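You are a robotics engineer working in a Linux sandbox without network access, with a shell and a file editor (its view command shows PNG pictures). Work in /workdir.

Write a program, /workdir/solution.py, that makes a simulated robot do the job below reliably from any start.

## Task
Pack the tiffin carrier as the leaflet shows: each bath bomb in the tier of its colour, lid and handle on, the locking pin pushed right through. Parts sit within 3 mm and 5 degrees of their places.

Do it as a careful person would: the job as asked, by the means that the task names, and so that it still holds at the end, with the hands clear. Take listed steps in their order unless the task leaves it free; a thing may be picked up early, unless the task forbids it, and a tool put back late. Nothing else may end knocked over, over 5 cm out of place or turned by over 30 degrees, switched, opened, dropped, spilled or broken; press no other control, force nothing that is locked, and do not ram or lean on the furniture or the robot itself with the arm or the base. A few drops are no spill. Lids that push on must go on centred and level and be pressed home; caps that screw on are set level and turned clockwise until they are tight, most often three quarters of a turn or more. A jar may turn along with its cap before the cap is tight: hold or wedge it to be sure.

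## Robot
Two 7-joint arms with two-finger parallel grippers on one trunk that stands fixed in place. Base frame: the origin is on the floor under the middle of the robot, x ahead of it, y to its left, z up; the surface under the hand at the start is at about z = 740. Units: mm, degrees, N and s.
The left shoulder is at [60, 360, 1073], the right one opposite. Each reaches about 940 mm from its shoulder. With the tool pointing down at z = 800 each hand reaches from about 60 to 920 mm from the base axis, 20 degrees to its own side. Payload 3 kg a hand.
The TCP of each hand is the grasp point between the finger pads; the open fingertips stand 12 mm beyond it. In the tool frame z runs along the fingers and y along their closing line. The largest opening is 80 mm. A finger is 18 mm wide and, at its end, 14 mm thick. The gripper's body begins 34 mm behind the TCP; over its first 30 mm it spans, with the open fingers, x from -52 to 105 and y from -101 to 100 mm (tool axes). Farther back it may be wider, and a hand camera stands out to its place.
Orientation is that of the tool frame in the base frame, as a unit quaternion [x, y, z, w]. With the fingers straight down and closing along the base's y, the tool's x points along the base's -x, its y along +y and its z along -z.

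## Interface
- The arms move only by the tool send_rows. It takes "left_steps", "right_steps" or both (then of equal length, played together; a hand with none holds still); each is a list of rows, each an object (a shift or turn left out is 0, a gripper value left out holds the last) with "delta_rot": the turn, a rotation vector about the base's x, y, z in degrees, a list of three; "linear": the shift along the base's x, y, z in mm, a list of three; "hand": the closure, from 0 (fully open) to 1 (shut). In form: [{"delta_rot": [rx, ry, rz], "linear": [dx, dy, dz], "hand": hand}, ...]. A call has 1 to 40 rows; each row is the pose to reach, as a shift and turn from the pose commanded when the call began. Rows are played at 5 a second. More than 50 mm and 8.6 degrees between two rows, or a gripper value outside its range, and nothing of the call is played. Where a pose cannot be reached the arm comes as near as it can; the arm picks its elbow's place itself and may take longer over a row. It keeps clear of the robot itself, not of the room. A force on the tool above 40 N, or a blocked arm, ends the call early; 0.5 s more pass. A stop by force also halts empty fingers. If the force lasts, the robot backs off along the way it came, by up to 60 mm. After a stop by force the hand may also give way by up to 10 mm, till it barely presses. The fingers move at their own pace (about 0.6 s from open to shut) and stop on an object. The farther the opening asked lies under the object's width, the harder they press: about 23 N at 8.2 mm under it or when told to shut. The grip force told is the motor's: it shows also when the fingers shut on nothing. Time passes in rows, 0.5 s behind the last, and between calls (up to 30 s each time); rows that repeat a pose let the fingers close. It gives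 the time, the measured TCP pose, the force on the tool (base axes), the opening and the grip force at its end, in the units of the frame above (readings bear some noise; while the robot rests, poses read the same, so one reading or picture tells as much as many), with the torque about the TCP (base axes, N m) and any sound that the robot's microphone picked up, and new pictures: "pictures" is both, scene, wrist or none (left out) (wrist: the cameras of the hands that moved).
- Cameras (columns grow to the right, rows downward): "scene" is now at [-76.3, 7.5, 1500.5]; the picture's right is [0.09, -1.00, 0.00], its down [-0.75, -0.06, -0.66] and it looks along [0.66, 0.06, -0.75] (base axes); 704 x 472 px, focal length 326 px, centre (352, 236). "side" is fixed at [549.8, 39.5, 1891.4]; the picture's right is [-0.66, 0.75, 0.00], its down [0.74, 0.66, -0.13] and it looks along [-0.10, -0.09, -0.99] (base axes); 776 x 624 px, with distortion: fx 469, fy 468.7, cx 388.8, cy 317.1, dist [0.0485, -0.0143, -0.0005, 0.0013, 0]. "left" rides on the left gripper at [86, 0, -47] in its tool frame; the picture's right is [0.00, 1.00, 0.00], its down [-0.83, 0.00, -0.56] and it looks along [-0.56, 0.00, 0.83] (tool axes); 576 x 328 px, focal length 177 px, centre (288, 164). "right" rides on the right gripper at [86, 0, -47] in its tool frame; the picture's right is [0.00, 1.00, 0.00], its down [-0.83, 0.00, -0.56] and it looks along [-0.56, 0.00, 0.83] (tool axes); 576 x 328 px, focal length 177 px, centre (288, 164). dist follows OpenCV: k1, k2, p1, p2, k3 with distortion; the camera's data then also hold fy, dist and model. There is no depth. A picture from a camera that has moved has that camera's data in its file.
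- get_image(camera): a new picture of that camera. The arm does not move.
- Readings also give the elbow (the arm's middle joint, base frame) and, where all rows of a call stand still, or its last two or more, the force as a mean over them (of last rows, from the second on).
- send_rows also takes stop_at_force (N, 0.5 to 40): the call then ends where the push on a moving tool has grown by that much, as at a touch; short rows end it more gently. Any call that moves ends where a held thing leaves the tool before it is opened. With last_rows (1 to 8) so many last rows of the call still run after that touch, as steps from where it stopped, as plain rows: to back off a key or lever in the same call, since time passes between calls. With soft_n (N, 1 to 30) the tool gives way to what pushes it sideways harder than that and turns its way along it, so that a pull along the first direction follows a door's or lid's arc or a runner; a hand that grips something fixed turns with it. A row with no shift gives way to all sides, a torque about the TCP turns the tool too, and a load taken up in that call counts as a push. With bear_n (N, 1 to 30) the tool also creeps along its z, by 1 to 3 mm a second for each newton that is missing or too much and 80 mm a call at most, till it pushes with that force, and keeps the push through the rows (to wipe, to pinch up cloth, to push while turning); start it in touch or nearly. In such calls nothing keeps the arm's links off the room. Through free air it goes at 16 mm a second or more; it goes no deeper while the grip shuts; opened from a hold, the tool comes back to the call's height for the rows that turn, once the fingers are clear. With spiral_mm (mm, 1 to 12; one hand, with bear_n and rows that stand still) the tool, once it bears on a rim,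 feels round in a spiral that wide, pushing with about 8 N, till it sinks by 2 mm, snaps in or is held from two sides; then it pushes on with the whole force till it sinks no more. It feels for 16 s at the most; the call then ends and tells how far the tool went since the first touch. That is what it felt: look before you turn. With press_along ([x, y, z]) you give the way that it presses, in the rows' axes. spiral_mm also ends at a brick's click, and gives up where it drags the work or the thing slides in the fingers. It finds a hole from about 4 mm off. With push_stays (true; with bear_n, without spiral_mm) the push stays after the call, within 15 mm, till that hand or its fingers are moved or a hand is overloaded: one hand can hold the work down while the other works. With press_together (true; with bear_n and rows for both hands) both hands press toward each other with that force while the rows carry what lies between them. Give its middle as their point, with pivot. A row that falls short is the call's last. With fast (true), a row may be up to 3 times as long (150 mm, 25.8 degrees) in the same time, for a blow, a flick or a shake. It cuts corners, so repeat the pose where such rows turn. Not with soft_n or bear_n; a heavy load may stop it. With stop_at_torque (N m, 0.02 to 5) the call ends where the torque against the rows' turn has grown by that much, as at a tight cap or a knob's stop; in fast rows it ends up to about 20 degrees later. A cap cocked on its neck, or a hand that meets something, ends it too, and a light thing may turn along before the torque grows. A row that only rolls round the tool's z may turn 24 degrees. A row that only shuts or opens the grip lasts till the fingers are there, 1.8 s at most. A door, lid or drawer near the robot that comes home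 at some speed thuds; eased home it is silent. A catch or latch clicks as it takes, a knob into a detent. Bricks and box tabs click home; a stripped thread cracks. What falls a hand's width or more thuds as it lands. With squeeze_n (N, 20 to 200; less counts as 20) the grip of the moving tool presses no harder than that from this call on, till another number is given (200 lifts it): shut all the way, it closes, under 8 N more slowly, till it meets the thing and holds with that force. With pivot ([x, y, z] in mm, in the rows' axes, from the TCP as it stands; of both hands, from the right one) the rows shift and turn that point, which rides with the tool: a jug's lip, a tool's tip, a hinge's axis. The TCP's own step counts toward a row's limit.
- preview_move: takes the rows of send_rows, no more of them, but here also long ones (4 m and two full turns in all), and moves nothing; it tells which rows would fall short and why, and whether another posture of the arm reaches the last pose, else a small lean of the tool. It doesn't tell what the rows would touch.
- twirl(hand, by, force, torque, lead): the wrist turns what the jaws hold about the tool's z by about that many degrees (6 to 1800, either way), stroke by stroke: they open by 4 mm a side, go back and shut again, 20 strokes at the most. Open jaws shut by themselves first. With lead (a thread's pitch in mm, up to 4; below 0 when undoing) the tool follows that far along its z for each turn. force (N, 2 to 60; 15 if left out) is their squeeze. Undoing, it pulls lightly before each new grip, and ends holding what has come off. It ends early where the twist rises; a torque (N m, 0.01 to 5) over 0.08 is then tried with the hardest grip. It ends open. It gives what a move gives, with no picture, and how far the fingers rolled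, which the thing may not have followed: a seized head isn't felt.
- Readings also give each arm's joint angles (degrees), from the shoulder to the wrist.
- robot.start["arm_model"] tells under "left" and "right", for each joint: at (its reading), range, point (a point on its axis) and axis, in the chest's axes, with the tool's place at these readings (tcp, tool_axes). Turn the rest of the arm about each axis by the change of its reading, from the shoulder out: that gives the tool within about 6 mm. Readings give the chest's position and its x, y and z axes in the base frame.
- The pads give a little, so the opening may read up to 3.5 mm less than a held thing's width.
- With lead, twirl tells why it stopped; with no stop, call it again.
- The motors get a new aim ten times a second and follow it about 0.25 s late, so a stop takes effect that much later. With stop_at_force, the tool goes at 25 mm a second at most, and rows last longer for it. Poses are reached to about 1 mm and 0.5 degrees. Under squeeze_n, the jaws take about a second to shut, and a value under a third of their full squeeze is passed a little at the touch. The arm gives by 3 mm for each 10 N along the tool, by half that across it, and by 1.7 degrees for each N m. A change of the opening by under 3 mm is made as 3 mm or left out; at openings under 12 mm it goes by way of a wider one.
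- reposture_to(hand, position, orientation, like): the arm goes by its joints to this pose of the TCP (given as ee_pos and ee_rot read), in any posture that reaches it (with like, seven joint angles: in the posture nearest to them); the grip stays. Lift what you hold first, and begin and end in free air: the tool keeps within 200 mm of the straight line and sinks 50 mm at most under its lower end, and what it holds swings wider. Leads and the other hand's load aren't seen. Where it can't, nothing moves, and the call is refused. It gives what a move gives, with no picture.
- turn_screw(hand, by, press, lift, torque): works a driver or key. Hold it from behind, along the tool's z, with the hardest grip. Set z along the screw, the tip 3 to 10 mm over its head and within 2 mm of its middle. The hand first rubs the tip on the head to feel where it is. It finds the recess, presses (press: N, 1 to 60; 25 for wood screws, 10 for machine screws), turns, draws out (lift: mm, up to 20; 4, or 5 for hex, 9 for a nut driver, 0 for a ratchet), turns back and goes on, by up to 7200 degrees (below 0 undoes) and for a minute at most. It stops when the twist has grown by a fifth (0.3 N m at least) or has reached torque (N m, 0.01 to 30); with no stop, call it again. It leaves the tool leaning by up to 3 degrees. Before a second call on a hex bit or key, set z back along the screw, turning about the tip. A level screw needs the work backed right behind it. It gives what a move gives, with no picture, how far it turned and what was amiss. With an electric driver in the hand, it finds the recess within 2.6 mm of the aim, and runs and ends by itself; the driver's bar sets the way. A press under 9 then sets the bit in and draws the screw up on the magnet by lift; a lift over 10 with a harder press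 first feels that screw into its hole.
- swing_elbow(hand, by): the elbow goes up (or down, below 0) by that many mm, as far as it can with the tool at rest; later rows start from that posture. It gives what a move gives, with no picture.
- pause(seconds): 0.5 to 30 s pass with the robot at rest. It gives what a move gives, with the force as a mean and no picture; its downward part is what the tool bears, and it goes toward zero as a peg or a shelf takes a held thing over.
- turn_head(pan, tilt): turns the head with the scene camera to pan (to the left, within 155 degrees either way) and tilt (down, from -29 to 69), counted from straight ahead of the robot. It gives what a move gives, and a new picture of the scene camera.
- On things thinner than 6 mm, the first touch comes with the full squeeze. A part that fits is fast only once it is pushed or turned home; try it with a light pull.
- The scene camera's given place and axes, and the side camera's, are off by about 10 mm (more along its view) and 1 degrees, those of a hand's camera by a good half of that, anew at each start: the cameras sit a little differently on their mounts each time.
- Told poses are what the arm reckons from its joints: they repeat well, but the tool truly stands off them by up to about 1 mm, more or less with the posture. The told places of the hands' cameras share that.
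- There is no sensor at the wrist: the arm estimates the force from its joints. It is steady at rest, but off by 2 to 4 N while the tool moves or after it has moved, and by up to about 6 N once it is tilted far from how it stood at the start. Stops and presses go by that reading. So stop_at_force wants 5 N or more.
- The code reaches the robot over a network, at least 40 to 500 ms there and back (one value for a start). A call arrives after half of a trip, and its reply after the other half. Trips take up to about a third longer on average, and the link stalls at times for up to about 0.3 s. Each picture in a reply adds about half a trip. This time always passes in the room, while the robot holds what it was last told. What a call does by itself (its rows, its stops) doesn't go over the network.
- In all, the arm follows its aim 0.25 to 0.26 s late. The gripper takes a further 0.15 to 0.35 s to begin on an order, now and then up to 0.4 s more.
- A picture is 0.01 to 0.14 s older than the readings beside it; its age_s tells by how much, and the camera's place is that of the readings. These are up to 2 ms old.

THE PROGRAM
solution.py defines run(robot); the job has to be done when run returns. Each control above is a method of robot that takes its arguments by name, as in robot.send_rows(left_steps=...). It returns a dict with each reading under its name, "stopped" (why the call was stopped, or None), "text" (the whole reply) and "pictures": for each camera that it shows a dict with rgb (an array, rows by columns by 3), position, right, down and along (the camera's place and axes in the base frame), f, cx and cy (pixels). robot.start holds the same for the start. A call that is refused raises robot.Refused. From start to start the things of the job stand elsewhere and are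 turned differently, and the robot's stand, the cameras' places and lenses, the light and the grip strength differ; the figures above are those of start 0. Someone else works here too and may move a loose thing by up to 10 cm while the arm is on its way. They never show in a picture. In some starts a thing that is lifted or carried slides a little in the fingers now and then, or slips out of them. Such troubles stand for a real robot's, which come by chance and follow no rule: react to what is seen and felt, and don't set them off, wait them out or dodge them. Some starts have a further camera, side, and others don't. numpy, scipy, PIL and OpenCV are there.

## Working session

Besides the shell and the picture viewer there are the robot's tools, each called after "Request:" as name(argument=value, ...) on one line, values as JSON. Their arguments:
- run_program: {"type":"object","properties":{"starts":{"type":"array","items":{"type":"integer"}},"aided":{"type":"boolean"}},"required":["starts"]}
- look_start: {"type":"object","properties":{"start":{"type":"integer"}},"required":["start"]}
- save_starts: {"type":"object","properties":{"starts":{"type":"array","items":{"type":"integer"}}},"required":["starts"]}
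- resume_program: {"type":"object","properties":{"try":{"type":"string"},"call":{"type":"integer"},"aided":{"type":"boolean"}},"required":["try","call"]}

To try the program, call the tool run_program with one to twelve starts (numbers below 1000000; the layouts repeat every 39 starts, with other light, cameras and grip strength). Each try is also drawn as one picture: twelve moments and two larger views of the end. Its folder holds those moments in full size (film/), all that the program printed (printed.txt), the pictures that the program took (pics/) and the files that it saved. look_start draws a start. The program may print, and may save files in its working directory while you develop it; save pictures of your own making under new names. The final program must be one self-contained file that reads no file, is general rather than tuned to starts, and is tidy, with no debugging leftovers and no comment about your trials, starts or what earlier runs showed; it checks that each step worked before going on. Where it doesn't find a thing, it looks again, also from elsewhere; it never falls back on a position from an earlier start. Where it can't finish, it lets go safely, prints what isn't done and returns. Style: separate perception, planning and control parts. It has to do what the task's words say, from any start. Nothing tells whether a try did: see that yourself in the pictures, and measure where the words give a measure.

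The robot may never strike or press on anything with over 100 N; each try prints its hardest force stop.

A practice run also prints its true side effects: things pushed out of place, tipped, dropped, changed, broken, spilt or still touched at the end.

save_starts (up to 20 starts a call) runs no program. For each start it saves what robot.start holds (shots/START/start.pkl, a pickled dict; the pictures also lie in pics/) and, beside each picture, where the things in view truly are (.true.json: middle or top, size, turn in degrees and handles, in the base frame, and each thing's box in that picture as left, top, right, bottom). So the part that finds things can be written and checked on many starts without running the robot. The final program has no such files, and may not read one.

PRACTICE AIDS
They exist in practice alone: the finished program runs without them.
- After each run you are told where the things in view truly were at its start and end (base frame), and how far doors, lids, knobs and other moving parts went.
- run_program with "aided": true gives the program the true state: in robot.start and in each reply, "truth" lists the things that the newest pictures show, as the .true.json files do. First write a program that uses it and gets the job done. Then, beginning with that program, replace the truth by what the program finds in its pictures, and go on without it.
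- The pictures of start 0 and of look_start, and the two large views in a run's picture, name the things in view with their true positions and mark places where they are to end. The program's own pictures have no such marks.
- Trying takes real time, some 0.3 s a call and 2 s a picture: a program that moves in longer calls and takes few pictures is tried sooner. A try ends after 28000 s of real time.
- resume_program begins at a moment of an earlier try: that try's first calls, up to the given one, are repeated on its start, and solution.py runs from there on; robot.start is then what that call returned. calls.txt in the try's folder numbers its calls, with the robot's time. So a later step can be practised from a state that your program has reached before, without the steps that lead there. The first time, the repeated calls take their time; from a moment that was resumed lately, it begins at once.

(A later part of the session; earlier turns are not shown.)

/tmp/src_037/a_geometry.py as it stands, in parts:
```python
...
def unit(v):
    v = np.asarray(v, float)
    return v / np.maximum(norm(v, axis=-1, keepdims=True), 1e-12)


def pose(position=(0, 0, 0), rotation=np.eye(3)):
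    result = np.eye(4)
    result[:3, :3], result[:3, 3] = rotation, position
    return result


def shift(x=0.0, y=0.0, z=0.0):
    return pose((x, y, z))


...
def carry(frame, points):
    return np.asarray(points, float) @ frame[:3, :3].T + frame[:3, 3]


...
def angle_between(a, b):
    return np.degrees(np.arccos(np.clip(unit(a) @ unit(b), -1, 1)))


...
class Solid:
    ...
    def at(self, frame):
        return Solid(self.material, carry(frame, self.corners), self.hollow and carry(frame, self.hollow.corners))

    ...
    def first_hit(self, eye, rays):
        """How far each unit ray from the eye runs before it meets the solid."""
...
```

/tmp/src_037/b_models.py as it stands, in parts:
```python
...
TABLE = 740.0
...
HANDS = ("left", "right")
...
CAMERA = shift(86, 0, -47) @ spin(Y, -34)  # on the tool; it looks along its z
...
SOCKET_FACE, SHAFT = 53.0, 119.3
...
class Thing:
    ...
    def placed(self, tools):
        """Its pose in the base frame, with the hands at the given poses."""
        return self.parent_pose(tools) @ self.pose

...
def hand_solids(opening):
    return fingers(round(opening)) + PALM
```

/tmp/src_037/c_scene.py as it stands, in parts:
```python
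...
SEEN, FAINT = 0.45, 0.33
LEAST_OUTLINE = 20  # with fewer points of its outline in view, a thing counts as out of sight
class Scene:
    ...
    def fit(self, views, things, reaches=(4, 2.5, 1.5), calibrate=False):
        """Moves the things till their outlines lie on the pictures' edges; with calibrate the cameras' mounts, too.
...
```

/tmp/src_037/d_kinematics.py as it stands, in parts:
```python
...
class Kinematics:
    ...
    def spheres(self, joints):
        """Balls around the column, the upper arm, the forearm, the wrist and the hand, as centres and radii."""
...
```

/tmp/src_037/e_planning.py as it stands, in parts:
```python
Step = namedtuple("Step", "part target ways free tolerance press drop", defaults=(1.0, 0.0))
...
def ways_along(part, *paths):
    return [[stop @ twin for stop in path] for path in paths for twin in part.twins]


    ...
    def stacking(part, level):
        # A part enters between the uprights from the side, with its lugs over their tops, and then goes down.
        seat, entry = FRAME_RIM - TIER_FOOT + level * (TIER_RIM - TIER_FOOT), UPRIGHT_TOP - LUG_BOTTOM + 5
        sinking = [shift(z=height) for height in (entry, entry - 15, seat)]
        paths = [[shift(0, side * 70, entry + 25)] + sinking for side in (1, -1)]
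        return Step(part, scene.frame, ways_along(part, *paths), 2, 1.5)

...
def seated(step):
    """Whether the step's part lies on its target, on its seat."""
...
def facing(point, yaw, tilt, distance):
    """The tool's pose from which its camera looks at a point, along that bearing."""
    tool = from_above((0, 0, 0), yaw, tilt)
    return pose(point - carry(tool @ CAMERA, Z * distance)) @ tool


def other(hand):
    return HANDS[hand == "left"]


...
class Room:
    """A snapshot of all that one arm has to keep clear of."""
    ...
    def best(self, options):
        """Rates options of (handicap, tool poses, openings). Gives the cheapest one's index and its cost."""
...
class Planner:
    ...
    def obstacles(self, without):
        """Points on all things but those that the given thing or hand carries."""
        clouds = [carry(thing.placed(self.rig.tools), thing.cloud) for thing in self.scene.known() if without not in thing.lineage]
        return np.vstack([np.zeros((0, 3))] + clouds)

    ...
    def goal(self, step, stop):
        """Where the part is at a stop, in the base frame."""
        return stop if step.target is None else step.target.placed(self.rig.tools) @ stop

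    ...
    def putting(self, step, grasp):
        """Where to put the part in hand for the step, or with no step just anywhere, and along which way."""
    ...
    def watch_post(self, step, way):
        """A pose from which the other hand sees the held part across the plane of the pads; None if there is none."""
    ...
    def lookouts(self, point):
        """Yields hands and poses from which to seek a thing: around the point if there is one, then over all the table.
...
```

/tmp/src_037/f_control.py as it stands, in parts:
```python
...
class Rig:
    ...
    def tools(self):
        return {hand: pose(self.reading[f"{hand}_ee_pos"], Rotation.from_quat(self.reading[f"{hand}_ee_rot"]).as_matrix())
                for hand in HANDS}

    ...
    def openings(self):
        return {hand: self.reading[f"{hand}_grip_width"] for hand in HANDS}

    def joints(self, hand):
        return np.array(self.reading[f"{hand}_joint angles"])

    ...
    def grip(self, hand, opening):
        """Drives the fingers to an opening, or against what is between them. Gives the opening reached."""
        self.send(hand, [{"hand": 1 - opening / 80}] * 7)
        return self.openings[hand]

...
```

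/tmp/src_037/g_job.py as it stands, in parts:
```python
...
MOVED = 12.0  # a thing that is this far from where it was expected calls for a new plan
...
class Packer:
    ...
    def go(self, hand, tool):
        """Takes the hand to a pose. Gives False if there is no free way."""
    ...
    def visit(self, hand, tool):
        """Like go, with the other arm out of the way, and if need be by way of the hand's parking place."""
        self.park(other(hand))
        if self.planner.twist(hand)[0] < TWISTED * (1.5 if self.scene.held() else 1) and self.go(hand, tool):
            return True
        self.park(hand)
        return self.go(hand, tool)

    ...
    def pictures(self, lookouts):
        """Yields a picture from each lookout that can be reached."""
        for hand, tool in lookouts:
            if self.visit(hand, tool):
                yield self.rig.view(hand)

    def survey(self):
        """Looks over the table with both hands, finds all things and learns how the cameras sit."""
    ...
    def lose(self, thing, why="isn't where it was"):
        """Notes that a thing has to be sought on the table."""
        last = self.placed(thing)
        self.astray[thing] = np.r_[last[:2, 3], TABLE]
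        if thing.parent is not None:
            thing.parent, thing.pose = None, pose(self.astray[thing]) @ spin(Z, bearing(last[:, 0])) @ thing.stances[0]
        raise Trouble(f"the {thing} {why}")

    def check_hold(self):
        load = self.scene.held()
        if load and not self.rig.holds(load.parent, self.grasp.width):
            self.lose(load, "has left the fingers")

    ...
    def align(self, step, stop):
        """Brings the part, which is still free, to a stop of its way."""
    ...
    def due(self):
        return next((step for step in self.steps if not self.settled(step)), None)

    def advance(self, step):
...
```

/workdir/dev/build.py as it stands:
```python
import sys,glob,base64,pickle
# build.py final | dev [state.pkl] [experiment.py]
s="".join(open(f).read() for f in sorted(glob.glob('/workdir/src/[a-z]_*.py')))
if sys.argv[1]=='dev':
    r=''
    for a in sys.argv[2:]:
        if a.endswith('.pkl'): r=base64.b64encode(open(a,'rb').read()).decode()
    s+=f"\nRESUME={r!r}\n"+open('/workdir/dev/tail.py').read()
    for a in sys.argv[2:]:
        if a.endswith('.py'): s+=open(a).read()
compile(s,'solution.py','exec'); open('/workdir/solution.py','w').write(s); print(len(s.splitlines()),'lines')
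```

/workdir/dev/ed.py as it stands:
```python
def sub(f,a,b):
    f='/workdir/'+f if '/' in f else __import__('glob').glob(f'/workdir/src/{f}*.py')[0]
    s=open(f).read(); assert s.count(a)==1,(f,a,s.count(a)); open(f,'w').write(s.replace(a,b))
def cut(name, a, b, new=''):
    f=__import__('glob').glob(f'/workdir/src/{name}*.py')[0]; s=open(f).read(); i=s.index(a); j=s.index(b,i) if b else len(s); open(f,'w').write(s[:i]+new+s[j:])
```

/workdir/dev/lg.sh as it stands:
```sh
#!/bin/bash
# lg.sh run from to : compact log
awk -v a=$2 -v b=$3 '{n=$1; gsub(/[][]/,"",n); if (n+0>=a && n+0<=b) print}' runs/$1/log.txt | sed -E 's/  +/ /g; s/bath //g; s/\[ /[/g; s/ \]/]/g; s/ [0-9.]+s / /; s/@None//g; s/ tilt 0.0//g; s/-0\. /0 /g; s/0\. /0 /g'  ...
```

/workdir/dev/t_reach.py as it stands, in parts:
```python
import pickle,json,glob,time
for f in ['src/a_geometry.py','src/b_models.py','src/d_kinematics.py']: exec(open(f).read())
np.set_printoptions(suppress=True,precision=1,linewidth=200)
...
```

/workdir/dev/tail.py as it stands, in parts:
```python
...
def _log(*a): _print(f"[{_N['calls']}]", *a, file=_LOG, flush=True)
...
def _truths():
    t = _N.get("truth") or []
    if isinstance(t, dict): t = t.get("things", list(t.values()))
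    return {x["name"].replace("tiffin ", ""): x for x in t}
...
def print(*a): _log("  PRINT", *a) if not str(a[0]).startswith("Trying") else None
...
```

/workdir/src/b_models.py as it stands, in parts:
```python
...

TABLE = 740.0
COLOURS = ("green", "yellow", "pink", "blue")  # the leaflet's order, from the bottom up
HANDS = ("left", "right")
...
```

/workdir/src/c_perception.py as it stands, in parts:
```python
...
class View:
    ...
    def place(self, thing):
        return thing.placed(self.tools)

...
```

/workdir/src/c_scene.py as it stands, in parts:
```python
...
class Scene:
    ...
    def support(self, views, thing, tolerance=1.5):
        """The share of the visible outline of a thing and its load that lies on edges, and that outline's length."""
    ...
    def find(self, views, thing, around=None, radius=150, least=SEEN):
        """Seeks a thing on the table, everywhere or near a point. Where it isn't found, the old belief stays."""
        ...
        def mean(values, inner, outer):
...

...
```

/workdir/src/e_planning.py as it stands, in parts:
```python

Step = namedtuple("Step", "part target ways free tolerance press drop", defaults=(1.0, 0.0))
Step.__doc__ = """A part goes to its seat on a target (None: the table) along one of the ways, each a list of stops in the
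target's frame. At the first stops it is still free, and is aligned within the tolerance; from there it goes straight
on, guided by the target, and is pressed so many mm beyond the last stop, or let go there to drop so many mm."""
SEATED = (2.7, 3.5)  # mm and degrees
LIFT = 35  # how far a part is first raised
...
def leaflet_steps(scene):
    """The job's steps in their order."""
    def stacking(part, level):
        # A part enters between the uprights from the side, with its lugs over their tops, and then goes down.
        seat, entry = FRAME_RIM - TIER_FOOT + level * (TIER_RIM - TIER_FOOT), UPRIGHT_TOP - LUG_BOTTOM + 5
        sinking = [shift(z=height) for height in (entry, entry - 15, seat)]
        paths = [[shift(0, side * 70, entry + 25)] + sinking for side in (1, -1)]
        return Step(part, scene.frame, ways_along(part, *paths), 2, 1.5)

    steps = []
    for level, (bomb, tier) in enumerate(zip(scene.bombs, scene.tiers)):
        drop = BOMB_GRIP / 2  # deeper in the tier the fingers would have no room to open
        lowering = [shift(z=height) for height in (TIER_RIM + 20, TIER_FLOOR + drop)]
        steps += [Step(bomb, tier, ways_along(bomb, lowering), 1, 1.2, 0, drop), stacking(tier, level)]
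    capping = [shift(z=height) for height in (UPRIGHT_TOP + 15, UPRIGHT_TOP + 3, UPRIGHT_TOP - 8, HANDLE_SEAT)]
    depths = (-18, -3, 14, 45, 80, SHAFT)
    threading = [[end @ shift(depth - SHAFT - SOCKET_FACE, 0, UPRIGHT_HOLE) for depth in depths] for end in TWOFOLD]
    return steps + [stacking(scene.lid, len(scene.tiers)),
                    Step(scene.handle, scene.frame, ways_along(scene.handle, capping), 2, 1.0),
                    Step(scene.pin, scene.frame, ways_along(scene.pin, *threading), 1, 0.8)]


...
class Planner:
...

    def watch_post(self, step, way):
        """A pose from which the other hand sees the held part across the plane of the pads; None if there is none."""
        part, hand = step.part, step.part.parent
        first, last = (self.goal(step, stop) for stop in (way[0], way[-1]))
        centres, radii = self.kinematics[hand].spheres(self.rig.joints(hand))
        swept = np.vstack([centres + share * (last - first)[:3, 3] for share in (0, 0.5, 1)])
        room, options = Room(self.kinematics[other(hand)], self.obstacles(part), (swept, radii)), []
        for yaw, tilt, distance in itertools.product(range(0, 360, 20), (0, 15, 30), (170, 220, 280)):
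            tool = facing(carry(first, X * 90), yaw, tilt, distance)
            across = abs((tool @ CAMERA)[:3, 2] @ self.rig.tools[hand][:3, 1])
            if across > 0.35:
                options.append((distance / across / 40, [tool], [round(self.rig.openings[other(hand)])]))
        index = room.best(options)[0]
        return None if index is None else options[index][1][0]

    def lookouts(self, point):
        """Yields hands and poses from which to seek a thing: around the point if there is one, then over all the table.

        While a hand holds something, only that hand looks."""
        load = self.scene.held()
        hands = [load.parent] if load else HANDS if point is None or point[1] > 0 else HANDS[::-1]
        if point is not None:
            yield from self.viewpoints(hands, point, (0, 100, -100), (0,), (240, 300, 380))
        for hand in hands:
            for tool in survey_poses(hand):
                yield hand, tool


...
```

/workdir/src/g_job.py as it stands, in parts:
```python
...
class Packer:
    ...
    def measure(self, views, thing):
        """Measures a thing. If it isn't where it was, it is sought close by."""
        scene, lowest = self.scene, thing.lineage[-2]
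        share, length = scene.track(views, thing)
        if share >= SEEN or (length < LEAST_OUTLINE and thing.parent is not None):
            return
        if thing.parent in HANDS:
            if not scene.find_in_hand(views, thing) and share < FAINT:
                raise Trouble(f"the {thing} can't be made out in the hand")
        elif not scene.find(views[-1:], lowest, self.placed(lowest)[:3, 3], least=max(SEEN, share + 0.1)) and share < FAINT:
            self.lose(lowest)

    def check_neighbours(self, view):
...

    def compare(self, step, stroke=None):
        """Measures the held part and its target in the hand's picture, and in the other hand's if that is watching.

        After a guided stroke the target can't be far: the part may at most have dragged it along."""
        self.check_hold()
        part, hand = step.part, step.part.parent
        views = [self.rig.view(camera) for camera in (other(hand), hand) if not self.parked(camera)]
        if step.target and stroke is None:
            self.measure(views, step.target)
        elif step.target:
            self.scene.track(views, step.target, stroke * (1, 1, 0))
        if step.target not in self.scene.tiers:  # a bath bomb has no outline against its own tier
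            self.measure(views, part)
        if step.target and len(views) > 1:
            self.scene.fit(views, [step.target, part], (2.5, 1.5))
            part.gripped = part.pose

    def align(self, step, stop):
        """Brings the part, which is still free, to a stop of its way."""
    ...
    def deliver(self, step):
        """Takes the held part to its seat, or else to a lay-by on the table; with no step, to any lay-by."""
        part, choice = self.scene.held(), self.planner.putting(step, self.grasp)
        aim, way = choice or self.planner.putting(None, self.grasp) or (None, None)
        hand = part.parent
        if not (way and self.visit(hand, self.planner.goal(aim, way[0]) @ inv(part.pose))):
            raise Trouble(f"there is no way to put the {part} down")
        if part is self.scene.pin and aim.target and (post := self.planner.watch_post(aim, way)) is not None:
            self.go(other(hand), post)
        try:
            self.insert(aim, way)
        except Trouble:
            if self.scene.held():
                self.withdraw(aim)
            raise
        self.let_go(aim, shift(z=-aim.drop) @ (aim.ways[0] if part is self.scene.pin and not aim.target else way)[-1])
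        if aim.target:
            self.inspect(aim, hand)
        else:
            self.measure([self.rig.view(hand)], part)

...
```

```bash
cd /workdir && python - <<'E'
exec(open('dev/ed.py').read())
cut('e_planning','    def watch_post(self, step, way):','    def lookouts(self, point):','''    def watch_posts(self, step, way):
        """Yields poses from which the other hand sees the step's marks across the plane of the pads, against the table."""
        rig, hand, leaflet = self.rig, step.part.parent, self.scene.leaflet
        first, last = (self.goal(step, stop) for stop in (way[0], way[-1]))
        centres, radii = self.kinematics[hand].spheres(rig.joints(hand))
        swept = np.vstack([centres + share * (last - first)[:3, 3] for share in (0, 0.5, 1)])
        room, options = Room(self.kinematics[other(hand)], self.obstacles(step.part), (swept, radii)), []
        screens = [solid.at(rig.tools[hand]) for solid in hand_solids(rig.openings[hand])]
        screens += [solid.at(leaflet.pose) for solid in leaflet.solids if leaflet.known]
        marks = carry(first, step.marks)
        for yaw, tilt, distance in itertools.product(range(0, 360, 20), (0, 15, 30), (170, 220, 280)):
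            tool = facing(marks.mean(0), yaw, tilt, distance)
            *_, along, eye = (tool @ CAMERA)[:3].T
            rays, across = unit(marks - eye), abs(along @ rig.tools[hand][:3, 1])
            screened = np.isfinite([solid.first_hit(eye, rays) for solid in screens]).any(0).mean()
            off_table = (eye[0] + (TABLE - eye[2]) * rays[:, 0] / rays[:, 2] < NEAR_EDGE).mean()
            if across > 0.35:
                options.append((distance / across / 40 + 15 * screened + 5 * off_table, [tool], [round(rig.openings[other(hand)])]))
        while (index := room.best(options)[0]) is not None:
            yield (tool := options[index][1][0])
            options = [option for option in options if angle_between(option[1][0][:3, 1], tool[:3, 1]) > 30]

''')
sub('e_planning','''"part target ways free tolerance press drop", defaults=(1.0, 0.0))''','''"part target ways free tolerance press drop marks", defaults=(1.0, 0.0, ()))''')
sub('e_planning','''or let go there to drop so many mm."""''','''or let go there to drop so many mm.
The marks are the points of the part that a second camera should watch."""''')
sub('e_planning','''    return steps + [stacking(scene.lid, len(scene.tiers)),
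                    Step(scene.handle, scene.frame, ways_along(scene.handle, capping), 2, 1.0),
                    Step(scene.pin, scene.frame, ways_along(scene.pin, *threading), 1, 0.8)]''','''    sockets, shaft = [X * SOCKET_FACE, X * -SOCKET_FACE], [X * SHAFT * share for share in (0.4, 0.6, 0.8, 1)]
    return steps + [stacking(scene.lid, len(scene.tiers)),
                    Step(scene.handle, scene.frame, ways_along(scene.handle, capping), 2, 1.0, marks=sockets),
                    Step(scene.pin, scene.frame, ways_along(scene.pin, *threading), 1, 0.8, marks=shaft)]''')
sub('b_models','''TABLE = 740.0
''','''TABLE, NEAR_EDGE = 740.0, 250.0  # its height, and the x from which on there surely is table
''')
sub('g_job','''        if part is self.scene.pin and aim.target and (post := self.planner.watch_post(aim, way)) is not None:
            self.go(other(hand), post)
''','''        if aim.marks and (part is self.scene.pin or self.deliveries > 1):
            self.watch(aim, way)
''')
sub('g_job','''    def compare(self, step, stroke=None):''','''    def watch(self, step, way):
        """Posts the free hand where its camera makes out the held part, if there is such a place."""
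        mate = other(step.part.parent)
        for post in itertools.islice(self.planner.watch_posts(step, way), 3):
            if self.go(mate, post):
                view = self.rig.view(mate)
                self.check_hold()
                share, length = self.scene.support([view], step.part, 5)
                if share > SEEN and length > LEAST_OUTLINE:
                    return

    def compare(self, step, stroke=None):''')
E
sed -n 1,30p dev/t_plan.py
```

```text
exec(open('/workdir/dev/common.py').read())
class R: pass
def from_truth(sc,s,flip=0):
    T=truth(s)
    for t in sc.things:
        tr=T.get(t.name)
        if tr is None: continue
        yaw=tr['yaw']+(180 if t is sc.pin else 0); rot=spin(Z,yaw)
        if t is sc.handle and tr['tilt']>45: rot=rot@spin(Z,180*flip)@spin(X,92.5)
        if t is sc.pin: rot=rot@spin(Y,tr['tilt'])
        mid=(t.corners.min(0)+t.corners.max(0))/2
        t.pose=pose(np.array(tr['centre'])-carry(rot,mid))@rot
        if not t.perches: t.pose[2,3]=TABLE
        else: t.pose[2,3]+=max(0,TABLE-carry(t.pose,t.corners)[:,2].min())
def setup(s,flip=0):
    r=R(); r.start=pickle.load(open(f'shots/{s}/start.pkl','rb')); rig=Rig(r); sc=Scene(); from_truth(sc,s,flip); return rig,sc,Planner(rig,sc)
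def short(t): return t.name[0]+t.name.split()[-1][:3]
def put(rig,pl,h,t,op=None):
    rig.reading=dict(rig.reading); rig.reading[h+'_ee_pos']=t[:3,3]; rig.reading[h+'_ee_rot']=Rotation.from_matrix(t[:3,:3]).as_quat(); rig.reading[h+'_joint angles']=pl.posture(h,t)
    if op is not None: rig.reading[h+'_grip_width']=op
def plan_all(rig,sc,pl,only=None):
    o=[]
    for st in leaflet_steps(sc):
        t0=time.time(); tag=''
        if only is None or only(st):
          for k in range(3):
            for h in HANDS: put(rig,pl,h,parking(h),60)
            c=pl.taking(st,[])
            if not c: tag+=' **NONE**'; break
            part,h,g=c; t=part.placed(rig.tools)@g.tool; put(rig,pl,h,parking(h),g.opening)
```

```bash
cd /workdir && python - <<'E'
exec(open('dev/ed.py').read())
sub('g_job','''            self.scene.fit(views, [step.target, part], (2.5, 1.5))
            part.gripped = part.pose
''','''            self.scene.fit(views, [step.target, part], (2.5, 1.5))
            if self.scene.support(views[:1], part)[0] >= SEEN:
                part.gripped = part.pose
''')
E
sed -n '417,423p' runs/037_start71/calls.txt | cut -c1-120; grep -c . runs/037_start71/calls.txt; python dev/build.py dev runs/037_start71/state421.pkl
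```

```text
417 1056.7 s get_image
418 1059.2 s send_rows
419 1061.8 s send_rows
420 1063.2 s send_rows
421 1063.5 s get_image
422 1069.0 s send_rows
423 1074.2 s send_rows
699
1912 lines
```

Request:
resume_program(try="037_start71", call=421, aided=true)

```text
start 71: the program ran to its end; ended at 1139 s after 34 calls; force stops 0; side effects: none; picture: runs/038_start71/film.png
truly, at the start (base frame, mm): tiffin frame middle [312.0, 84.0, 834.0], turned 51.0 degrees; green tier middle [649.0, 393.0, 759.0], turned -104.0 degrees; green bath bomb middle [341.0, -41.0, 751.0], turned -122.0 degrees; yellow tier middle [353.0, 276.0, 759.0], turned -150.0 degrees; yellow bath bomb middle [339.0, -234.0, 751.0], turned -6.0 degrees; pink tier middle [541.0, 154.0, 759.0], turned -43.0 degrees; pink bath bomb middle [444.0, -158.0, 751.0], turned -20.0 degrees; blue tier middle [508.0, 466.0, 759.0], turned -57.0 degrees; blue bath bomb middle [434.0, 4.0, 751.0], turned -24.0 degrees; tiffin lid middle [438.0, -298.0, 755.0], turned -108.0 degrees; tiffin handle middle [585.0, -46.0, 786.0], turned -73.0 degrees; locking pin middle [545.0, -63.0, 763.0], turned -73.0 degrees; leaflet middle [759.0, 39.0, 873.0], turned -96.0 degrees; handle rest middle [566.0, -52.0, 752.0], turned -73.0 degrees
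truly, at the end (base frame, mm): tiffin frame middle [311.0, 84.0, 834.0], turned 51.0 degrees; green tier middle [311.0, 84.0, 765.0], turned -129.0 degrees; green bath bomb middle [312.0, 83.0, 764.0], turned -145.0 degrees; yellow tier middle [312.0, 84.0, 799.0], turned -129.0 degrees; yellow bath bomb middle [312.0, 84.0, 798.0], turned 55.0 degrees; pink tier middle [312.0, 83.0, 833.0], turned -129.0 degrees; pink bath bomb middle [313.0, 85.0, 832.0], turned -90.0 degrees; blue tier middle [311.0, 83.0, 867.0], turned -129.0 degrees; blue bath bomb middle [310.0, 84.0, 866.0], turned -40.0 degrees; tiffin lid middle [311.0, 83.0, 895.0], turned -103.0 degrees; tiffin handle middle [312.0, 84.0, 942.0], turned -129.0 degrees; locking pin middle [310.0, 82.0, 916.0], turned -130.0 degrees
calls 455 pics 16 undone [] troubles [] moves []
```

```bash
cd /workdir && dev/lg.sh 038_start71 421 455 'slide True\|route\|cpu\|elbow\|pic' 190 | head -24;  dev/lg.sh 037_start67 145 225 'slide True\|route\|cpu\|elbow\|align\| go \|grip' 150
```

```text
[421] ADVANCE locking pin left []
[422] go left [176. -72. 924.] [0.4 0.4] [48 15 45 132 -56 80 10] dq 48.0
[425] go right [361. -98. 1041.] [0.6 0.2] [55 -20 -25 144 22 66 -119] dq 22.0
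[426] align [-190.3 0 176.2]
[428] at [-191.9 0.7 176.3] ERR [1.7 0.4 -0.1] -0.3 locking pin@left slip [0.5 1.4 -0.3 0.1 0.1 -0.4] ERR [1. 0.1 1.3] 0.9 T30
[431] at [-190.1 0.2 176.7] ERR [1.4 0.3 -0.1] -0.3 locking pin@left slip [0.5 1.5 -0.6 0.4 0 -0.6] ERR [0.7 0.8 0.5] 0.6 T30
[431] left [0 -0.3 -0.5 0.3 -0.2 0.1]
[434] at [-175.2 0.1 176.5] ERR [1.4 0.2 -0.1] -0.5 locking pin@left slip [0.6 1.1 -0.8 0 -0.1 -0.3] ERR [1. 0.3 1.3] 0.1 T30
[437] at [-157.8 0.1 177.] ERR [1.3 -0.1 -0.1] -0.4 locking pin@left slip [0.7 1.1 -0.8 0.1 0.4 -0.3] ERR [0.7 0.6 1.2] 0.6 T30
[440] at [-126.6 0.2 177.3] ERR [1.1 0.2 -0.1] -0.1 locking pin@left slip [0.9 1.3 -0.8 0.2 0.2 -0.4] ERR [0.8 0.5 1.3] 0.4 T30
[443] at [-92. 0.6 176.9] ERR [1.2 0.4 -0.1] 0.1 locking pin@left slip [0.9 1.5 -0.7 0.1 0 -0.4] ERR [0.8 0.5 0.8] 0.3 T30
[446] at [-52. 1.2 176.2] ERR [1.3 0.1 -0.1] 0.2 locking pin@left slip [0.6 0.5 -0.4 -0.2 0.5 -0.] ERR [0.8 0.6 0.6] 0.2 T30
[447] grip left 23.4 -> 23.5 0.1
[449] track [16] locking pin@frame [-52.3 0.4 175.8] yaw -0.5 tilt 30.0 sup 0.71/43 ERR [0.9 0.7 0.2] 0.0 T30
[453] go left [400 430 1330.] [0.3 0.5] [8 -34 -12 112 -7 101 -3] dq 20.0
[455] go right [400 -430 1330.] [0.4 0.3] [-4 -33 -5 112 -2 101 -9] dq 8.0
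[146] pic [42] yellow bomb [384.4 -187.1 740.] yaw 104.2 sup 0.84/70 ERR [-0.6 -1.1 -0.8]
[148] pic [42, 43] yellow bomb [384.6 -187.2 740.] yaw 103.6 sup 0.83/150 ERR [-0.4 -1.2 -0.8]
[152] pic [44] yellow bomb@right slip [-0.1 -0.1 -0.1 -0.2 2.2 -0.] sup 0.74/68 ERR [-1.2 -0.7 -0.1]
[152] ADVANCE yellow bomb right []
[160] FIND [45] yellow tier True ERR [24.8 -17.7 0.] 18.9
[160] pic [45] yellow tier [306.8 215.3 740.] yaw -82.1 sup 0.67/40 ERR [24.8 -17.7 0.] 18.9
[160] TROUBLE the yellow bomb isn't over its place
[161] ADVANCE yellow bomb right []
[165] pic [46] yellow bomb@right slip [-0.8 -0.4 -0.1 0.7 1.6 0.] sup 0.81/69 ERR [1.3 0.5 -1.] T2
[165] left [0.8 -0.6 0.2 -0.9 -1. 0.1]
[167] pic [47] yellow bomb@right slip [-0.5 0.1 -0.1 0.3 2.5 -0.2] sup 0.87/65 ERR [0.8 0.2 -0.9] T2
[170] pic [48] yellow bomb [439.2 -100 740.] yaw -100.3 sup 0.89/69 ERR [0.2 0 -0.8]
[170] ADVANCE yellow bomb None []
[177] pic [49] yellow bomb [438.7 -99.4 740.] yaw -100.1 sup 0.90/66 ERR [-0.3 0.6 -0.8]
[179] pic [49, 50] yellow bomb [438.9 -99.2 740.] yaw -98.5 sup 0.93/142 ERR [-0.1 0.8 -0.8]
[183] pic [51] yellow bomb@left slip [-0.4 0 -0.1 0.2 2.2 -0.] sup 0.88/63 ERR [0.7 1. -0.4]
[183] ADVANCE yellow bomb left []
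[189] FIND [52] yellow tier True ERR [-47.6 -43.5 0.] -9.1
[189] pic [52] yellow tier [234.4 189.5 740.] yaw 69.9 sup 0.74/30 ERR [-47.6 -43.5 0.] -9.1
[189] TROUBLE the yellow bomb isn't over its place
[190] ADVANCE yellow bomb left []
[196] pic [53] yellow bomb@left slip [-0.4 0.2 -0.7 0.3 2.4 -0.] sup 0.84/65 ERR [1.8 0.2 0.3] T2
[196] left [0.2 -0.1 0 0.2 0.1 0.1]
[198] pic [54] yellow bomb@left slip [-0.4 -0.1 -0.7 0.1 2.9 0.] sup 0.83/61 ERR [1.7 0.8 0.4] T2
[201] pic [55] yellow bomb [439. -100.9 740.] yaw -159.9 sup 0.90/66 ERR [0 0.1 -0.8]
[201] ADVANCE yellow bomb None []
[210] FIND [56] yellow tier True ERR [-1.3 -0.7 0.] -61.9
[210] pic [56] yellow tier [280.7 232.3 740.] yaw 17.1 sup 0.67/96 ERR [-1.3 -0.7 0.] -61.9
[210] TROUBLE the yellow tier has moved
[210] ADVANCE yellow bomb None []
[220] pic [57] yellow tier [282.1 233.7 740.] yaw 78.4 sup 0.74/131 ERR [0.1 0.7 0.] -0.6
[220] TROUBLE the yellow tier has moved
[220] ADVANCE yellow bomb None []
```

```bash
cd /workdir && python - <<'E'
exec(open('dev/ed.py').read())
sub('g_job','''        elif not scene.find(views[-1:], lowest, self.placed(lowest)[:3, 3], least=max(SEEN, share + 0.1)) and share < FAINT:
            self.lose(lowest)
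''','''            return
        spot = self.placed(lowest)[:3, 3]
        found = scene.find(views[-1:], lowest, spot, least=max(SEEN, share + 0.1))
        if norm(self.placed(lowest)[:3, 3] - spot) > MOVED or (not found and share < FAINT):
            self.lose(lowest)
''')
sub('g_job','''"""Measures a thing. If it isn't where it was, it is sought close by."""''','''"""Measures a thing. If it isn't where it was, it is sought close by; farther off, one picture isn't trusted."""''')
E
cat > dev/t_slip.py <<'E'
import sys,re,glob,numpy as np
for d in sys.argv[1:]:
    last={}; ev=[]
    try: L=open(d+'/log.txt').read().splitlines()
    except: continue
    for l in L:
        m=re.search(r'^\[(\d+)\].* pic \[[\d, ]+\] ([\w ]+)@(left|right) slip \[([^\]]*)\]',l)
        if 'grip' in l and ' 0 ->' in l: last={}
        if m:
            v=np.array(m[4].split(),float); n=m[2].replace('bath ','').split()[-1]; p=last.get(n,np.zeros(6))
            if norm:=np.linalg.norm((v-p)[:3])>3: ev.append(f"{m[1]}:{n}{(v-p)[[0,2,4]].round().astype(int).tolist()}".replace(' ',''))
            last[n]=v
        m=re.search(r'^\[(\d+)\].*TROUBLE the ([\w ]+) has left',l)
        if m: ev.append(f"{m[1]}:DROP-{m[2].split()[-1]}")
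    print(d.split('/')[-1].replace('_start','_'),' '.join(ev[:12]))
E
python dev/t_slip.py runs/02[6-8]* runs/03[017]*
```

```text
026_3 
026_6 
027_1 144:tier[0,3,-1]
027_2 173:tier[1,3,-1]
027_4 179:DROP-bomb 237:tier[1,3,0] 299:bomb[1,6,2] 322:bomb[1,4,0] 372:lid[0,4,0]
027_5 
027_6 193:bomb[1,5,3] 211:DROP-bomb
027_7 217:DROP-tier 233:tier[0,4,0] 271:DROP-bomb
028_11 101:DROP-bomb
028_16 
028_24 121:bomb[11,3,-17]
028_30 
028_37 177:DROP-bomb 246:tier[0,11,0] 407:tier[0,13,0]
028_7 154:tier[1,3,0]
030_13 392:pin[-8,9,2] 401:pin[0,-4,2]
030_24 
030_37 433:DROP-tier
030_38 
030_7 
030_8 85:DROP-tier 443:DROP-handle 512:DROP-pin
031_11 112:bomb[-6,11,-2] 208:DROP-bomb 313:DROP-tier 477:DROP-bomb 668:DROP-pin 709:pin[-1,3,0]
031_15 232:DROP-bomb 310:bomb[-1,4,-3] 365:lid[1,4,0] 448:pin[-2,2,0]
031_17 202:tier[-2,5,0] 253:tier[-2,4,0] 289:DROP-bomb 345:DROP-bomb 394:DROP-bomb 665:DROP-pin
031_18 114:DROP-bomb
031_21 225:tier[0,4,-2] 302:DROP-bomb 397:tier[2,4,0] 479:pin[-1,4,0]
031_23 153:tier[1,11,0] 158:tier[0,-5,-1] 168:tier[1,4,-1] 229:DROP-bomb
037_43 283:tier[-1,3,0] 292:tier[1,4,-2]
037_50 142:tier[0,3,-1] 432:lid[7,-5,19] 444:lid[-3,2,-4] 453:lid[-3,0,1]
037_52 
037_54 
037_56 
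037_57 308:bomb[-2,7,2] 399:lid[3,-1,-3]
037_60 
037_62 151:bomb[-2,7,2]
037_67 
037_71 462:pin[3,0,-14] 623:pin[-4,5,0] 625:pin[-7,12,0]
037_73 
037_75 85:bomb[-3,8,-1] 176:tier[-1,3,-1]
```

```bash
cd /workdir && cat > dev/x3.py <<'E'
def experiment(p):
    """Lets each filled tier go at the height of the uprights' tops, to see how such a fall ends."""
    rig, sc = p.rig, p.scene
    p.survey()
    variant = {404: (0, 0, 0, 0), 489: (0, 0, 0, 0), 353: (105, -105, 70, -35), 402: (70, -70, 35, 105), 405: (20, -70, 70, 0)}
    asides = variant[min(variant, key=lambda x: abs(x - _truths()["frame"]["centre"][0]) + (x == 404) * abs(_truths()["frame"]["centre"][1] - 64) + (x == 405) * abs(_truths()["frame"]["centre"][1] + 39) + (x == 402) * abs(_truths()["frame"]["centre"][1] + 52))]
    out = []
    for k, aside in enumerate(asides):
        first, step = p.steps[2 * k], p.steps[2 * k + 1]; tier, bomb = step.part, first.part
        p.due = lambda: first if not seated(first) else step
        for _ in range(10):
            if tier.parent in HANDS and p.planner.putting(step, p.grasp) and p.planner.putting(step, p.grasp)[0] is step: break
            with suppress(Trouble): p.advance(p.due())
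        if tier.parent not in HANDS: continue
        hand = tier.parent; aim, way = p.planner.putting(step, p.grasp)
        stop = shift(0, aside * np.sign(way[0][1, 3]), 195.2) @ pose(rotation=way[0][:3, :3])
        try:
            if not p.visit(hand, p.planner.goal(aim, stop) @ inv(tier.pose)): _log("no visit")
            p.align(aim, stop)
        except Trouble: pass
        rig.grip(hand, 7); rig.robot.pause(seconds=1); rig.grip(hand, 60); rig.view(hand)
        tier.parent, tier.pose = sc.frame, way[-1]
        first_pic = _N["pics"] + 1
        views = list(itertools.islice(p.pictures(p.planner.lookouts(sc.frame.pose[:3, 3])), 4))
        T = _truths(); t, b = T.get(tier.name), T.get(bomb.name)
        rel = lambda x: x and (carry(inv(sc.frame.pose), x["centre"]).round().astype(int).tolist(), x["tilt"])
        out.append((aside, first_pic, rel(t), rel(b))); _log("DROPPED", tier, aside, first_pic, t, b)
        if t and norm(rel(t)[0][:2]) > 15:
            tier.parent, tier.pose = None, shift(t["centre"][0], t["centre"][1], t["centre"][2] - 19)
    _print(out)
    p.finish = lambda: None
E
python dev/build.py dev dev/x3.py; tail -5 dev/build.py
```

```text
1946 lines
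        if a.endswith('.pkl'): r=base64.b64encode(open(a,'rb').read()).decode()
    s+=f"\nRESUME={r!r}\n"+open('/workdir/dev/tail.py').read()
    for a in sys.argv[2:]:
        if a.endswith('.py'): s+=open(a).read()
compile(s,'solution.py','exec'); open('/workdir/solution.py','w').write(s); print(len(s.splitlines()),'lines')
```

Request:
run_program(starts=[43,52,75,54,62], aided=true)

```text
start 43: the program ran to its end; ended at 684 s after 314 calls; force stops 0; side effects: none; picture: runs/039_start43/film.png
truly, at the start (base frame, mm): tiffin frame middle [404.0, 64.0, 834.0], turned -83.0 degrees; green tier middle [652.0, 400.0, 759.0], turned 122.0 degrees; green bath bomb middle [299.0, 49.0, 751.0], turned -141.0 degrees; yellow tier middle [353.0, 204.0, 759.0], turned -76.0 degrees; yellow bath bomb middle [290.0, -161.0, 751.0], turned 80.0 degrees; pink tier middle [497.0, 266.0, 759.0], turned 146.0 degrees; pink bath bomb middle [297.0, -46.0, 751.0], turned -2.0 degrees; blue tier middle [314.0, 400.0, 759.0], turned 79.0 degrees; blue bath bomb middle [464.0, -97.0, 751.0], turned 20.0 degrees; tiffin lid middle [579.0, -262.0, 755.0], turned -100.0 degrees; tiffin handle middle [596.0, -146.0, 778.0], turned 52.0 degrees; locking pin middle [577.0, -40.0, 763.0], turned -81.0 degrees; handle rest middle [599.0, -33.0, 752.0], turned -81.0 degrees; leaflet middle [803.0, 2.0, 873.0], turned -94.0 degrees
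truly, at the end (base frame, mm): tiffin frame middle [404.0, 64.0, 834.0], turned -83.0 degrees; green tier middle [404.0, 64.0, 765.0], turned 97.0 degrees; green bath bomb middle [403.0, 61.0, 764.0], turned -151.0 degrees; yellow tier middle [404.0, 64.0, 799.0], turned -84.0 degrees; yellow bath bomb middle [403.0, 63.0, 798.0], turned -18.0 degrees; pink tier middle [404.0, 64.0, 833.0], turned 97.0 degrees; pink bath bomb middle [401.0, 62.0, 832.0], turned -64.0 degrees; blue tier middle [404.0, 63.0, 867.0], turned 97.0 degrees; blue bath bomb middle [464.0, -97.0, 751.0], turned 20.0 degrees; tiffin lid middle [579.0, -262.0, 755.0], turned -100.0 degrees; tiffin handle middle [596.0, -146.0, 778.0], turned 52.0 degrees; locking pin middle [577.0, -40.0, 763.0], turned -81.0 degrees; handle rest middle [599.0, -33.0, 752.0], turned -81.0 degrees; leaflet middle [803.0, 2.0, 873.0], turned -94.0 degrees
[(0, 33, ([-1, 0, 25], 0), ([-4, 1, 24], 0)), (0, 49, ([0, 1, 59], 0), ([-1, 1, 58], 0)), (0, 65, ([0, 0, 93], 0), ([-3, 2, 92], 0)), (0, 75, ([-1, -1, 127], 0), ([-167, -42, 11], 0))]
calls 314 pics 78 undone [blue bath bomb, lid, handle] troubles [] moves []

start 52: the program ran to its end; ended at 613 s after 299 calls; force stops 0; side effects: tk yellow was dropped, not set down; tk pink was dropped, not set down; tk green was dropped, not set down; picture: runs/039_start52/film.png
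truly, at the start (base frame, mm): tiffin frame middle [489.0, 119.0, 834.0], turned -85.0 degrees; green tier middle [545.0, 371.0, 759.0], turned 145.0 degrees; green bath bomb middle [401.0, -34.0, 751.0], turned 167.0 degrees; yellow tier middle [357.0, 86.0, 759.0], turned 105.0 degrees; yellow bath bomb middle [333.0, -112.0, 751.0], turned -86.0 degrees; pink tier middle [616.0, 88.0, 759.0], turned 93.0 degrees; pink bath bomb middle [431.0, -165.0, 751.0], turned -135.0 degrees; blue tier middle [383.0, 272.0, 759.0], turned 101.0 degrees; blue bath bomb middle [492.0, 1.0, 751.0], turned 87.0 degrees; tiffin lid middle [504.0, -312.0, 755.0], turned -94.0 degrees; tiffin handle middle [635.0, -170.0, 778.0], turned 81.0 degrees; locking pin middle [525.0, -164.0, 763.0], turned -103.0 degrees; handle rest middle [548.0, -165.0, 752.0], turned -103.0 degrees; leaflet middle [870.0, 25.0, 873.0], turned -89.0 degrees
truly, at the end (base frame, mm): tiffin frame middle [489.0, 119.0, 834.0], turned -85.0 degrees; green tier middle [489.0, 120.0, 765.0], turned 94.0 degrees; green bath bomb middle [490.0, 120.0, 764.0], turned 116.0 degrees; yellow tier middle [490.0, 119.0, 799.0], turned 95.0 degrees; yellow bath bomb middle [491.0, 118.0, 798.0], turned -87.0 degrees; pink tier middle [490.0, 119.0, 833.0], turned 95.0 degrees; pink bath bomb middle [431.0, -165.0, 751.0], turned -135.0 degrees; blue tier middle [490.0, 119.0, 867.0], turned 95.0 degrees; blue bath bomb middle [491.0, 121.0, 866.0], turned 77.0 degrees; tiffin lid middle [504.0, -312.0, 755.0], turned -94.0 degrees; tiffin handle middle [635.0, -170.0, 778.0], turned 81.0 degrees; locking pin middle [525.0, -164.0, 763.0], turned -103.0 degrees; handle rest middle [548.0, -165.0, 752.0],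 turned -103.0 degrees; leaflet middle [870.0, 25.0, 873.0], turned -89.0 degrees
[(0, 32, ([2, 0, 25], 0), ([2, -1, 24], 0)), (0, 48, ([1, -1, 59], 0), ([0, -2, 58], 0)), (0, 58, ([1, 0, 93], 0), ([-276, 88, 11], 0)), (0, 74, ([1, -1, 127], 0), ([3, -2, 126], 0))]
calls 299 pics 77 undone [pink bath bomb, lid, handle] troubles [] moves []

start 75: the program ran to its end; ended at 1352 s after 681 calls; force stops 0; side effects: tk green was dropped, not set down; tk pink was dropped, not set down; tk yellow was dropped, not set down; picture: runs/039_start75/film.png
truly, at the start (base frame, mm): tiffin frame middle [353.0, -31.0, 834.0], turned 33.0 degrees; green tier middle [607.0, 300.0, 759.0], turned -124.0 degrees; green bath bomb middle [471.0, -34.0, 751.0], turned 153.0 degrees; yellow tier middle [383.0, 133.0, 759.0], turned 24.0 degrees; yellow bath bomb middle [511.0, -262.0, 751.0], turned -127.0 degrees; pink tier middle [601.0, 104.0, 759.0], turned -146.0 degrees; pink bath bomb middle [362.0, -204.0, 751.0], turned -30.0 degrees; blue tier middle [385.0, 307.0, 759.0], turned 69.0 degrees; blue bath bomb middle [512.0, -134.0, 751.0], turned 11.0 degrees; tiffin lid middle [437.0, -436.0, 755.0], turned 131.0 degrees; tiffin handle middle [617.0, -285.0, 778.0], turned 44.0 degrees; locking pin middle [595.0, -86.0, 763.0], turned -76.0 degrees; leaflet middle [816.0, 22.0, 873.0], turned -90.0 degrees; handle rest middle [616.0, -77.0, 752.0], turned -76.0 degrees
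truly, at the end (base frame, mm): tiffin frame middle [353.0, -31.0, 834.0], turned 33.0 degrees; green tier middle [409.0, -118.0, 759.0], turned -148.0 degrees; green bath bomb middle [404.0, -120.0, 758.0], turned 137.0 degrees; yellow tier middle [410.0, -118.0, 793.0], turned 33.0 degrees; yellow bath bomb middle [411.0, -117.0, 792.0], turned -124.0 degrees; pink tier middle [314.0, 32.0, 765.0], turned -148.0 degrees; pink bath bomb middle [307.0, 45.0, 761.0], turned -27.0 degrees; blue tier middle [389.0, 303.0, 759.0], turned 69.0 degrees; blue bath bomb middle [540.0, 80.0, 751.0], turned -32.0 degrees; tiffin lid middle [437.0, -436.0, 755.0], turned 131.0 degrees; tiffin handle middle [617.0, -285.0, 778.0], turned 44.0 degrees; locking pin middle [595.0, -86.0, 763.0], turned -76.0 degrees; leaflet middle [816.0, 22.0, 873.0], turned -90.0 degrees; handle rest middle [616.0, -77.0, 752.0], turned -76.0 degrees
[(105, 39, ([2, -104, 19], 0), ([-4, -102, 18], 0)), (-105, 59, ([1, -104, 53], 0), ([2, -104, 52], 0)), (70, 75, ([1, 75, 25], 9), ([3, 89, 21], 9))]
calls 681 pics 181 undone [green tier, yellow tier, pink tier] troubles ['160:yellow bomb stayed in fingers', "294:blue bomb isn't where it was", '324:blue bomb stayed in fingers', '403:green tier is nowhere to be seen', '476:green tier is nowhere to be seen', '546:green tier is nowhere to be seen', '610:green tier is nowhere to be seen', '681:green tier is nowhere to be seen'] moves ['294:blue bath bomb:56', '327:blue tier:5']

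start 54: the program ran to its end; ended at 2621 s after 1431 calls; force stops 0; side effects: tk bomb green on the floor; picture: runs/039_start54/film.png
truly, at the start (base frame, mm): tiffin frame middle [402.0, -52.0, 834.0], turned -87.0 degrees; green tier middle [541.0, 265.0, 759.0], turned 122.0 degrees; green bath bomb middle [287.0, -116.0, 751.0], turned 41.0 degrees; yellow tier middle [334.0, 82.0, 759.0], turned -105.0 degrees; yellow bath bomb middle [270.0, -202.0, 751.0], turned 9.0 degrees; pink tier middle [611.0, 67.0, 759.0], turned 81.0 degrees; pink bath bomb middle [382.0, -165.0, 751.0], turned -148.0 degrees; blue tier middle [351.0, 277.0, 759.0], turned -92.0 degrees; blue bath bomb middle [507.0, -44.0, 751.0], turned -4.0 degrees; tiffin lid middle [519.0, -361.0, 755.0], turned 128.0 degrees; tiffin handle middle [621.0, -211.0, 778.0], turned -134.0 degrees; locking pin middle [585.0, -90.0, 763.0], turned -95.0 degrees; leaflet middle [827.0, 10.0, 873.0], turned -90.0 degrees; handle rest middle [608.0, -88.0, 752.0], turned -95.0 degrees
truly, at the end (base frame, mm): tiffin frame middle [402.0, -50.0, 834.0], turned -88.0 degrees; green tier middle [413.0, -51.0, 789.0], turned -39.0 degrees; green bath bomb middle [114.0, 654.0, 25.0], turned 90.0 degrees; yellow tier middle [291.0, -38.0, 759.0], turned -50.0 degrees; yellow bath bomb middle [275.0, -50.0, 771.0], turned 129.0 degrees; pink tier middle [610.0, 67.0, 759.0], turned 81.0 degrees; pink bath bomb middle [611.0, 69.0, 758.0], turned -124.0 degrees; blue tier middle [351.0, 277.0, 759.0], turned -92.0 degrees; blue bath bomb middle [508.0, -43.0, 751.0], turned -4.0 degrees; tiffin lid middle [519.0, -361.0, 755.0], turned 128.0 degrees; tiffin handle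 middle [621.0, -211.0, 778.0], turned -134.0 degrees; locking pin middle [585.0, -90.0, 763.0], turned -95.0 degrees; handle rest middle [608.0, -88.0, 752.0], turned -95.0 degrees; leaflet middle [827.0, 10.0, 873.0], turned -90.0 degrees
[(70, 32, ([-16, -6, 49], 90), ([718, 256, -715], 90)), (-70, 47, ([19, 110, 19], 0), ([8, 126, 31], 90))]
calls 1431 pics 380 undone [green tier, yellow tier, pink tier] troubles ['280:green tier is nowhere to be seen', '346:green tier is nowhere to be seen', '406:green tier is nowhere to be seen', '475:green tier is nowhere to be seen', '555:green tier is nowhere to be seen', '622:green tier is nowhere to be seen', '694:green tier is nowhere to be seen', '761:green tier is nowhere to be seen'] moves ['172:green tier:16']

start 62: the program ran to its end; ended at 735 s after 375 calls; force stops 1, the hardest at 51 N; side effects: none; picture: runs/039_start62/film.png
truly, at the start (base frame, mm): tiffin frame middle [405.0, -39.0, 834.0], turned 83.0 degrees; green tier middle [609.0, 294.0, 759.0], turned -70.0 degrees; green bath bomb middle [302.0, -121.0, 751.0], turned -170.0 degrees; yellow tier middle [444.0, 105.0, 759.0], turned 84.0 degrees; yellow bath bomb middle [301.0, -340.0, 751.0], turned 144.0 degrees; pink tier middle [582.0, 38.0, 759.0], turned 124.0 degrees; pink bath bomb middle [290.0, -257.0, 751.0], turned -97.0 degrees; blue tier middle [461.0, 276.0, 759.0], turned 173.0 degrees; blue bath bomb middle [457.0, -221.0, 751.0], turned -42.0 degrees; tiffin lid middle [487.0, -454.0, 755.0], turned -54.0 degrees; tiffin handle middle [639.0, -148.0, 786.0], turned -57.0 degrees; locking pin middle [605.0, -174.0, 763.0], turned -57.0 degrees
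truly, at the end (base frame, mm): tiffin frame middle [404.0, -39.0, 834.0], turned 83.0 degrees; green tier middle [465.0, -43.0, 766.0], turned -98.0 degrees; green bath bomb middle [481.0, -45.0, 762.0], turned 162.0 degrees; yellow tier middle [330.0, -28.0, 765.0], turned 82.0 degrees; yellow bath bomb middle [315.0, -23.0, 761.0], turned -141.0 degrees; pink tier middle [574.0, -60.0, 759.0], turned 78.0 degrees; pink bath bomb middle [590.0, -63.0, 758.0], turned 137.0 degrees; blue tier middle [405.0, -39.0, 811.0], turned 83.0 degrees; blue bath bomb middle [396.0, -42.0, 809.0], turned -127.0 degrees; tiffin lid middle [487.0, -454.0, 755.0], turned -54.0 degrees; tiffin handle middle [639.0, -148.0, 786.0], turned -57.0 degrees; locking pin middle [605.0, -174.0, 763.0], turned -57.0 degrees
calls 375 pics 94 undone [green tier, yellow tier, pink tier] troubles ['252:pink bomb stayed in fingers', "370:right arm didn't get there: stopped in row 3"] moves ['287:green tier:35']
```

```bash
cd /workdir && cat dev/t_off.py | head -20; python dev/t_off.py $(ls -d runs/037_* | sed 's/runs\///' | grep -v "56\|60") 2>&1 | cut -c1-150 | head -44
```

```text
import pickle,sys,numpy as np
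for run in sys.argv[1:]:
    RR=pickle.load(open(f'runs/{run}/views.pkl','rb'))
    for c in ('green','yellow','pink','blue'):
        out=[];last=None
        for R in RR:
            t=R['truth']; b=t.get(c+' bath bomb'); ti=t.get(c+' tier')
            if not(b and ti): continue
            d=np.array(b['centre'])-ti['centre']
            if np.linalg.norm(d)>20: continue
            y=np.radians(ti['yaw']); l=(round(d[0]*np.cos(y)+d[1]*np.sin(y)),round(-d[0]*np.sin(y)+d[1]*np.cos(y)))
            par=R['before']['things'][c+' tier'][0][:1]
            if last is None or par!=last[0] or np.hypot(l[0]-last[1][0],l[1]-last[1][1])>1.5: out.append(f"{R['calls']}{par}{l[0]},{l[1]}"); last=(par,l)
        print(run[4:],c,*out)
start43 green 85N2,-1 90N1,1 100l1,1 116f0,1
start43 yellow 136N0,-1 159r0,-1 175f-1,-1
start43 pink 203N0,0 217l-1,1 232f0,0
start43 blue 269N2,0 283r2,0 295f2,0
start50 green 112N-1,0 127l0,0 145f0,0
start50 yellow 162N0,0 183r-1,0 204f0,0
start50 pink 228N0,0 233N-2,-6 287N-1,-1 305r0,-2 323f-1,-2
start50 blue 370N0,1 375N0,-1 385l0,-2 400f0,-1
start52 green 89N0,-1 103l1,-1 118f1,-1
start52 yellow 134N0,1 154r0,1 170f0,1
start52 pink 214N-1,0 232l-1,0 246f-1,0
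start52 blue 271N0,0 286r1,-1 301f1,-1
start54 green 82N0,1 97l0,0 113f0,0
start54 yellow 131N-1,-1 149r-1,0 169f-1,0
start54 pink 195N0,0 228r1,-1 240f0,0
start54 blue 281N0,0 296r0,0 312f-1,0
start57 green 96N0,0 110l-1,0 120N-1,0 132r0,1 150f-1,1
start57 yellow 198N1,0 215r2,-1 227f1,0
start57 pink 245N0,0 265r0,1 278f-1,1
start57 blue 298N-1,1 355l-1,2 372f-1,2
start62 green 91N1,0 105l0,1 118f0,1
start62 yellow 138N0,-2 175N1,0 189l1,0 201f0,1
start62 pink 221N0,0 250l-1,1 263f-1,1
start62 blue 286N0,-1 307l1,-2 323f1,-1
start67 green 104N0,0 121l0,0 139f1,-1
start67 yellow 261N0,-1 276r1,-1 291f1,-1
start67 pink 310N1,1 315N1,-1 327r1,0 344f1,1
start67 blue 382N0,-1 396l1,-1 406l2,1 415f1,1
start71 green 93N1,-1 98N1,1 107l1,1 121f1,2 667f-1,1 675f1,1
start71 yellow 144N0,1 165r0,0 179f0,0
start71 pink 202N1,0 225N-1,0 234l-1,0 248f-1,-1
start71 blue 292N0,-1 306l0,-1 318f1,-1 667f2,-3
start73 green 109N0,1 125l-1,1 140f0,0
start73 yellow 182N0,-1 200r0,0 214f-1,0
start73 pink 234N-1,-1 253l-2,0 269f-2,0
start73 blue 293N0,0 307r0,0 323f0,-1
start75 green 77N-1,1 107N-1,-1 122l-1,1 136l1,1 139f1,1
start75 yellow 157N0,-1 176r0,-1 191f0,-1
start75 pink 211N0,0 216N-2,1 225r-1,-1 241f-2,-1
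start75 blue 261N-1,0 277r1,0 290f1,1
```

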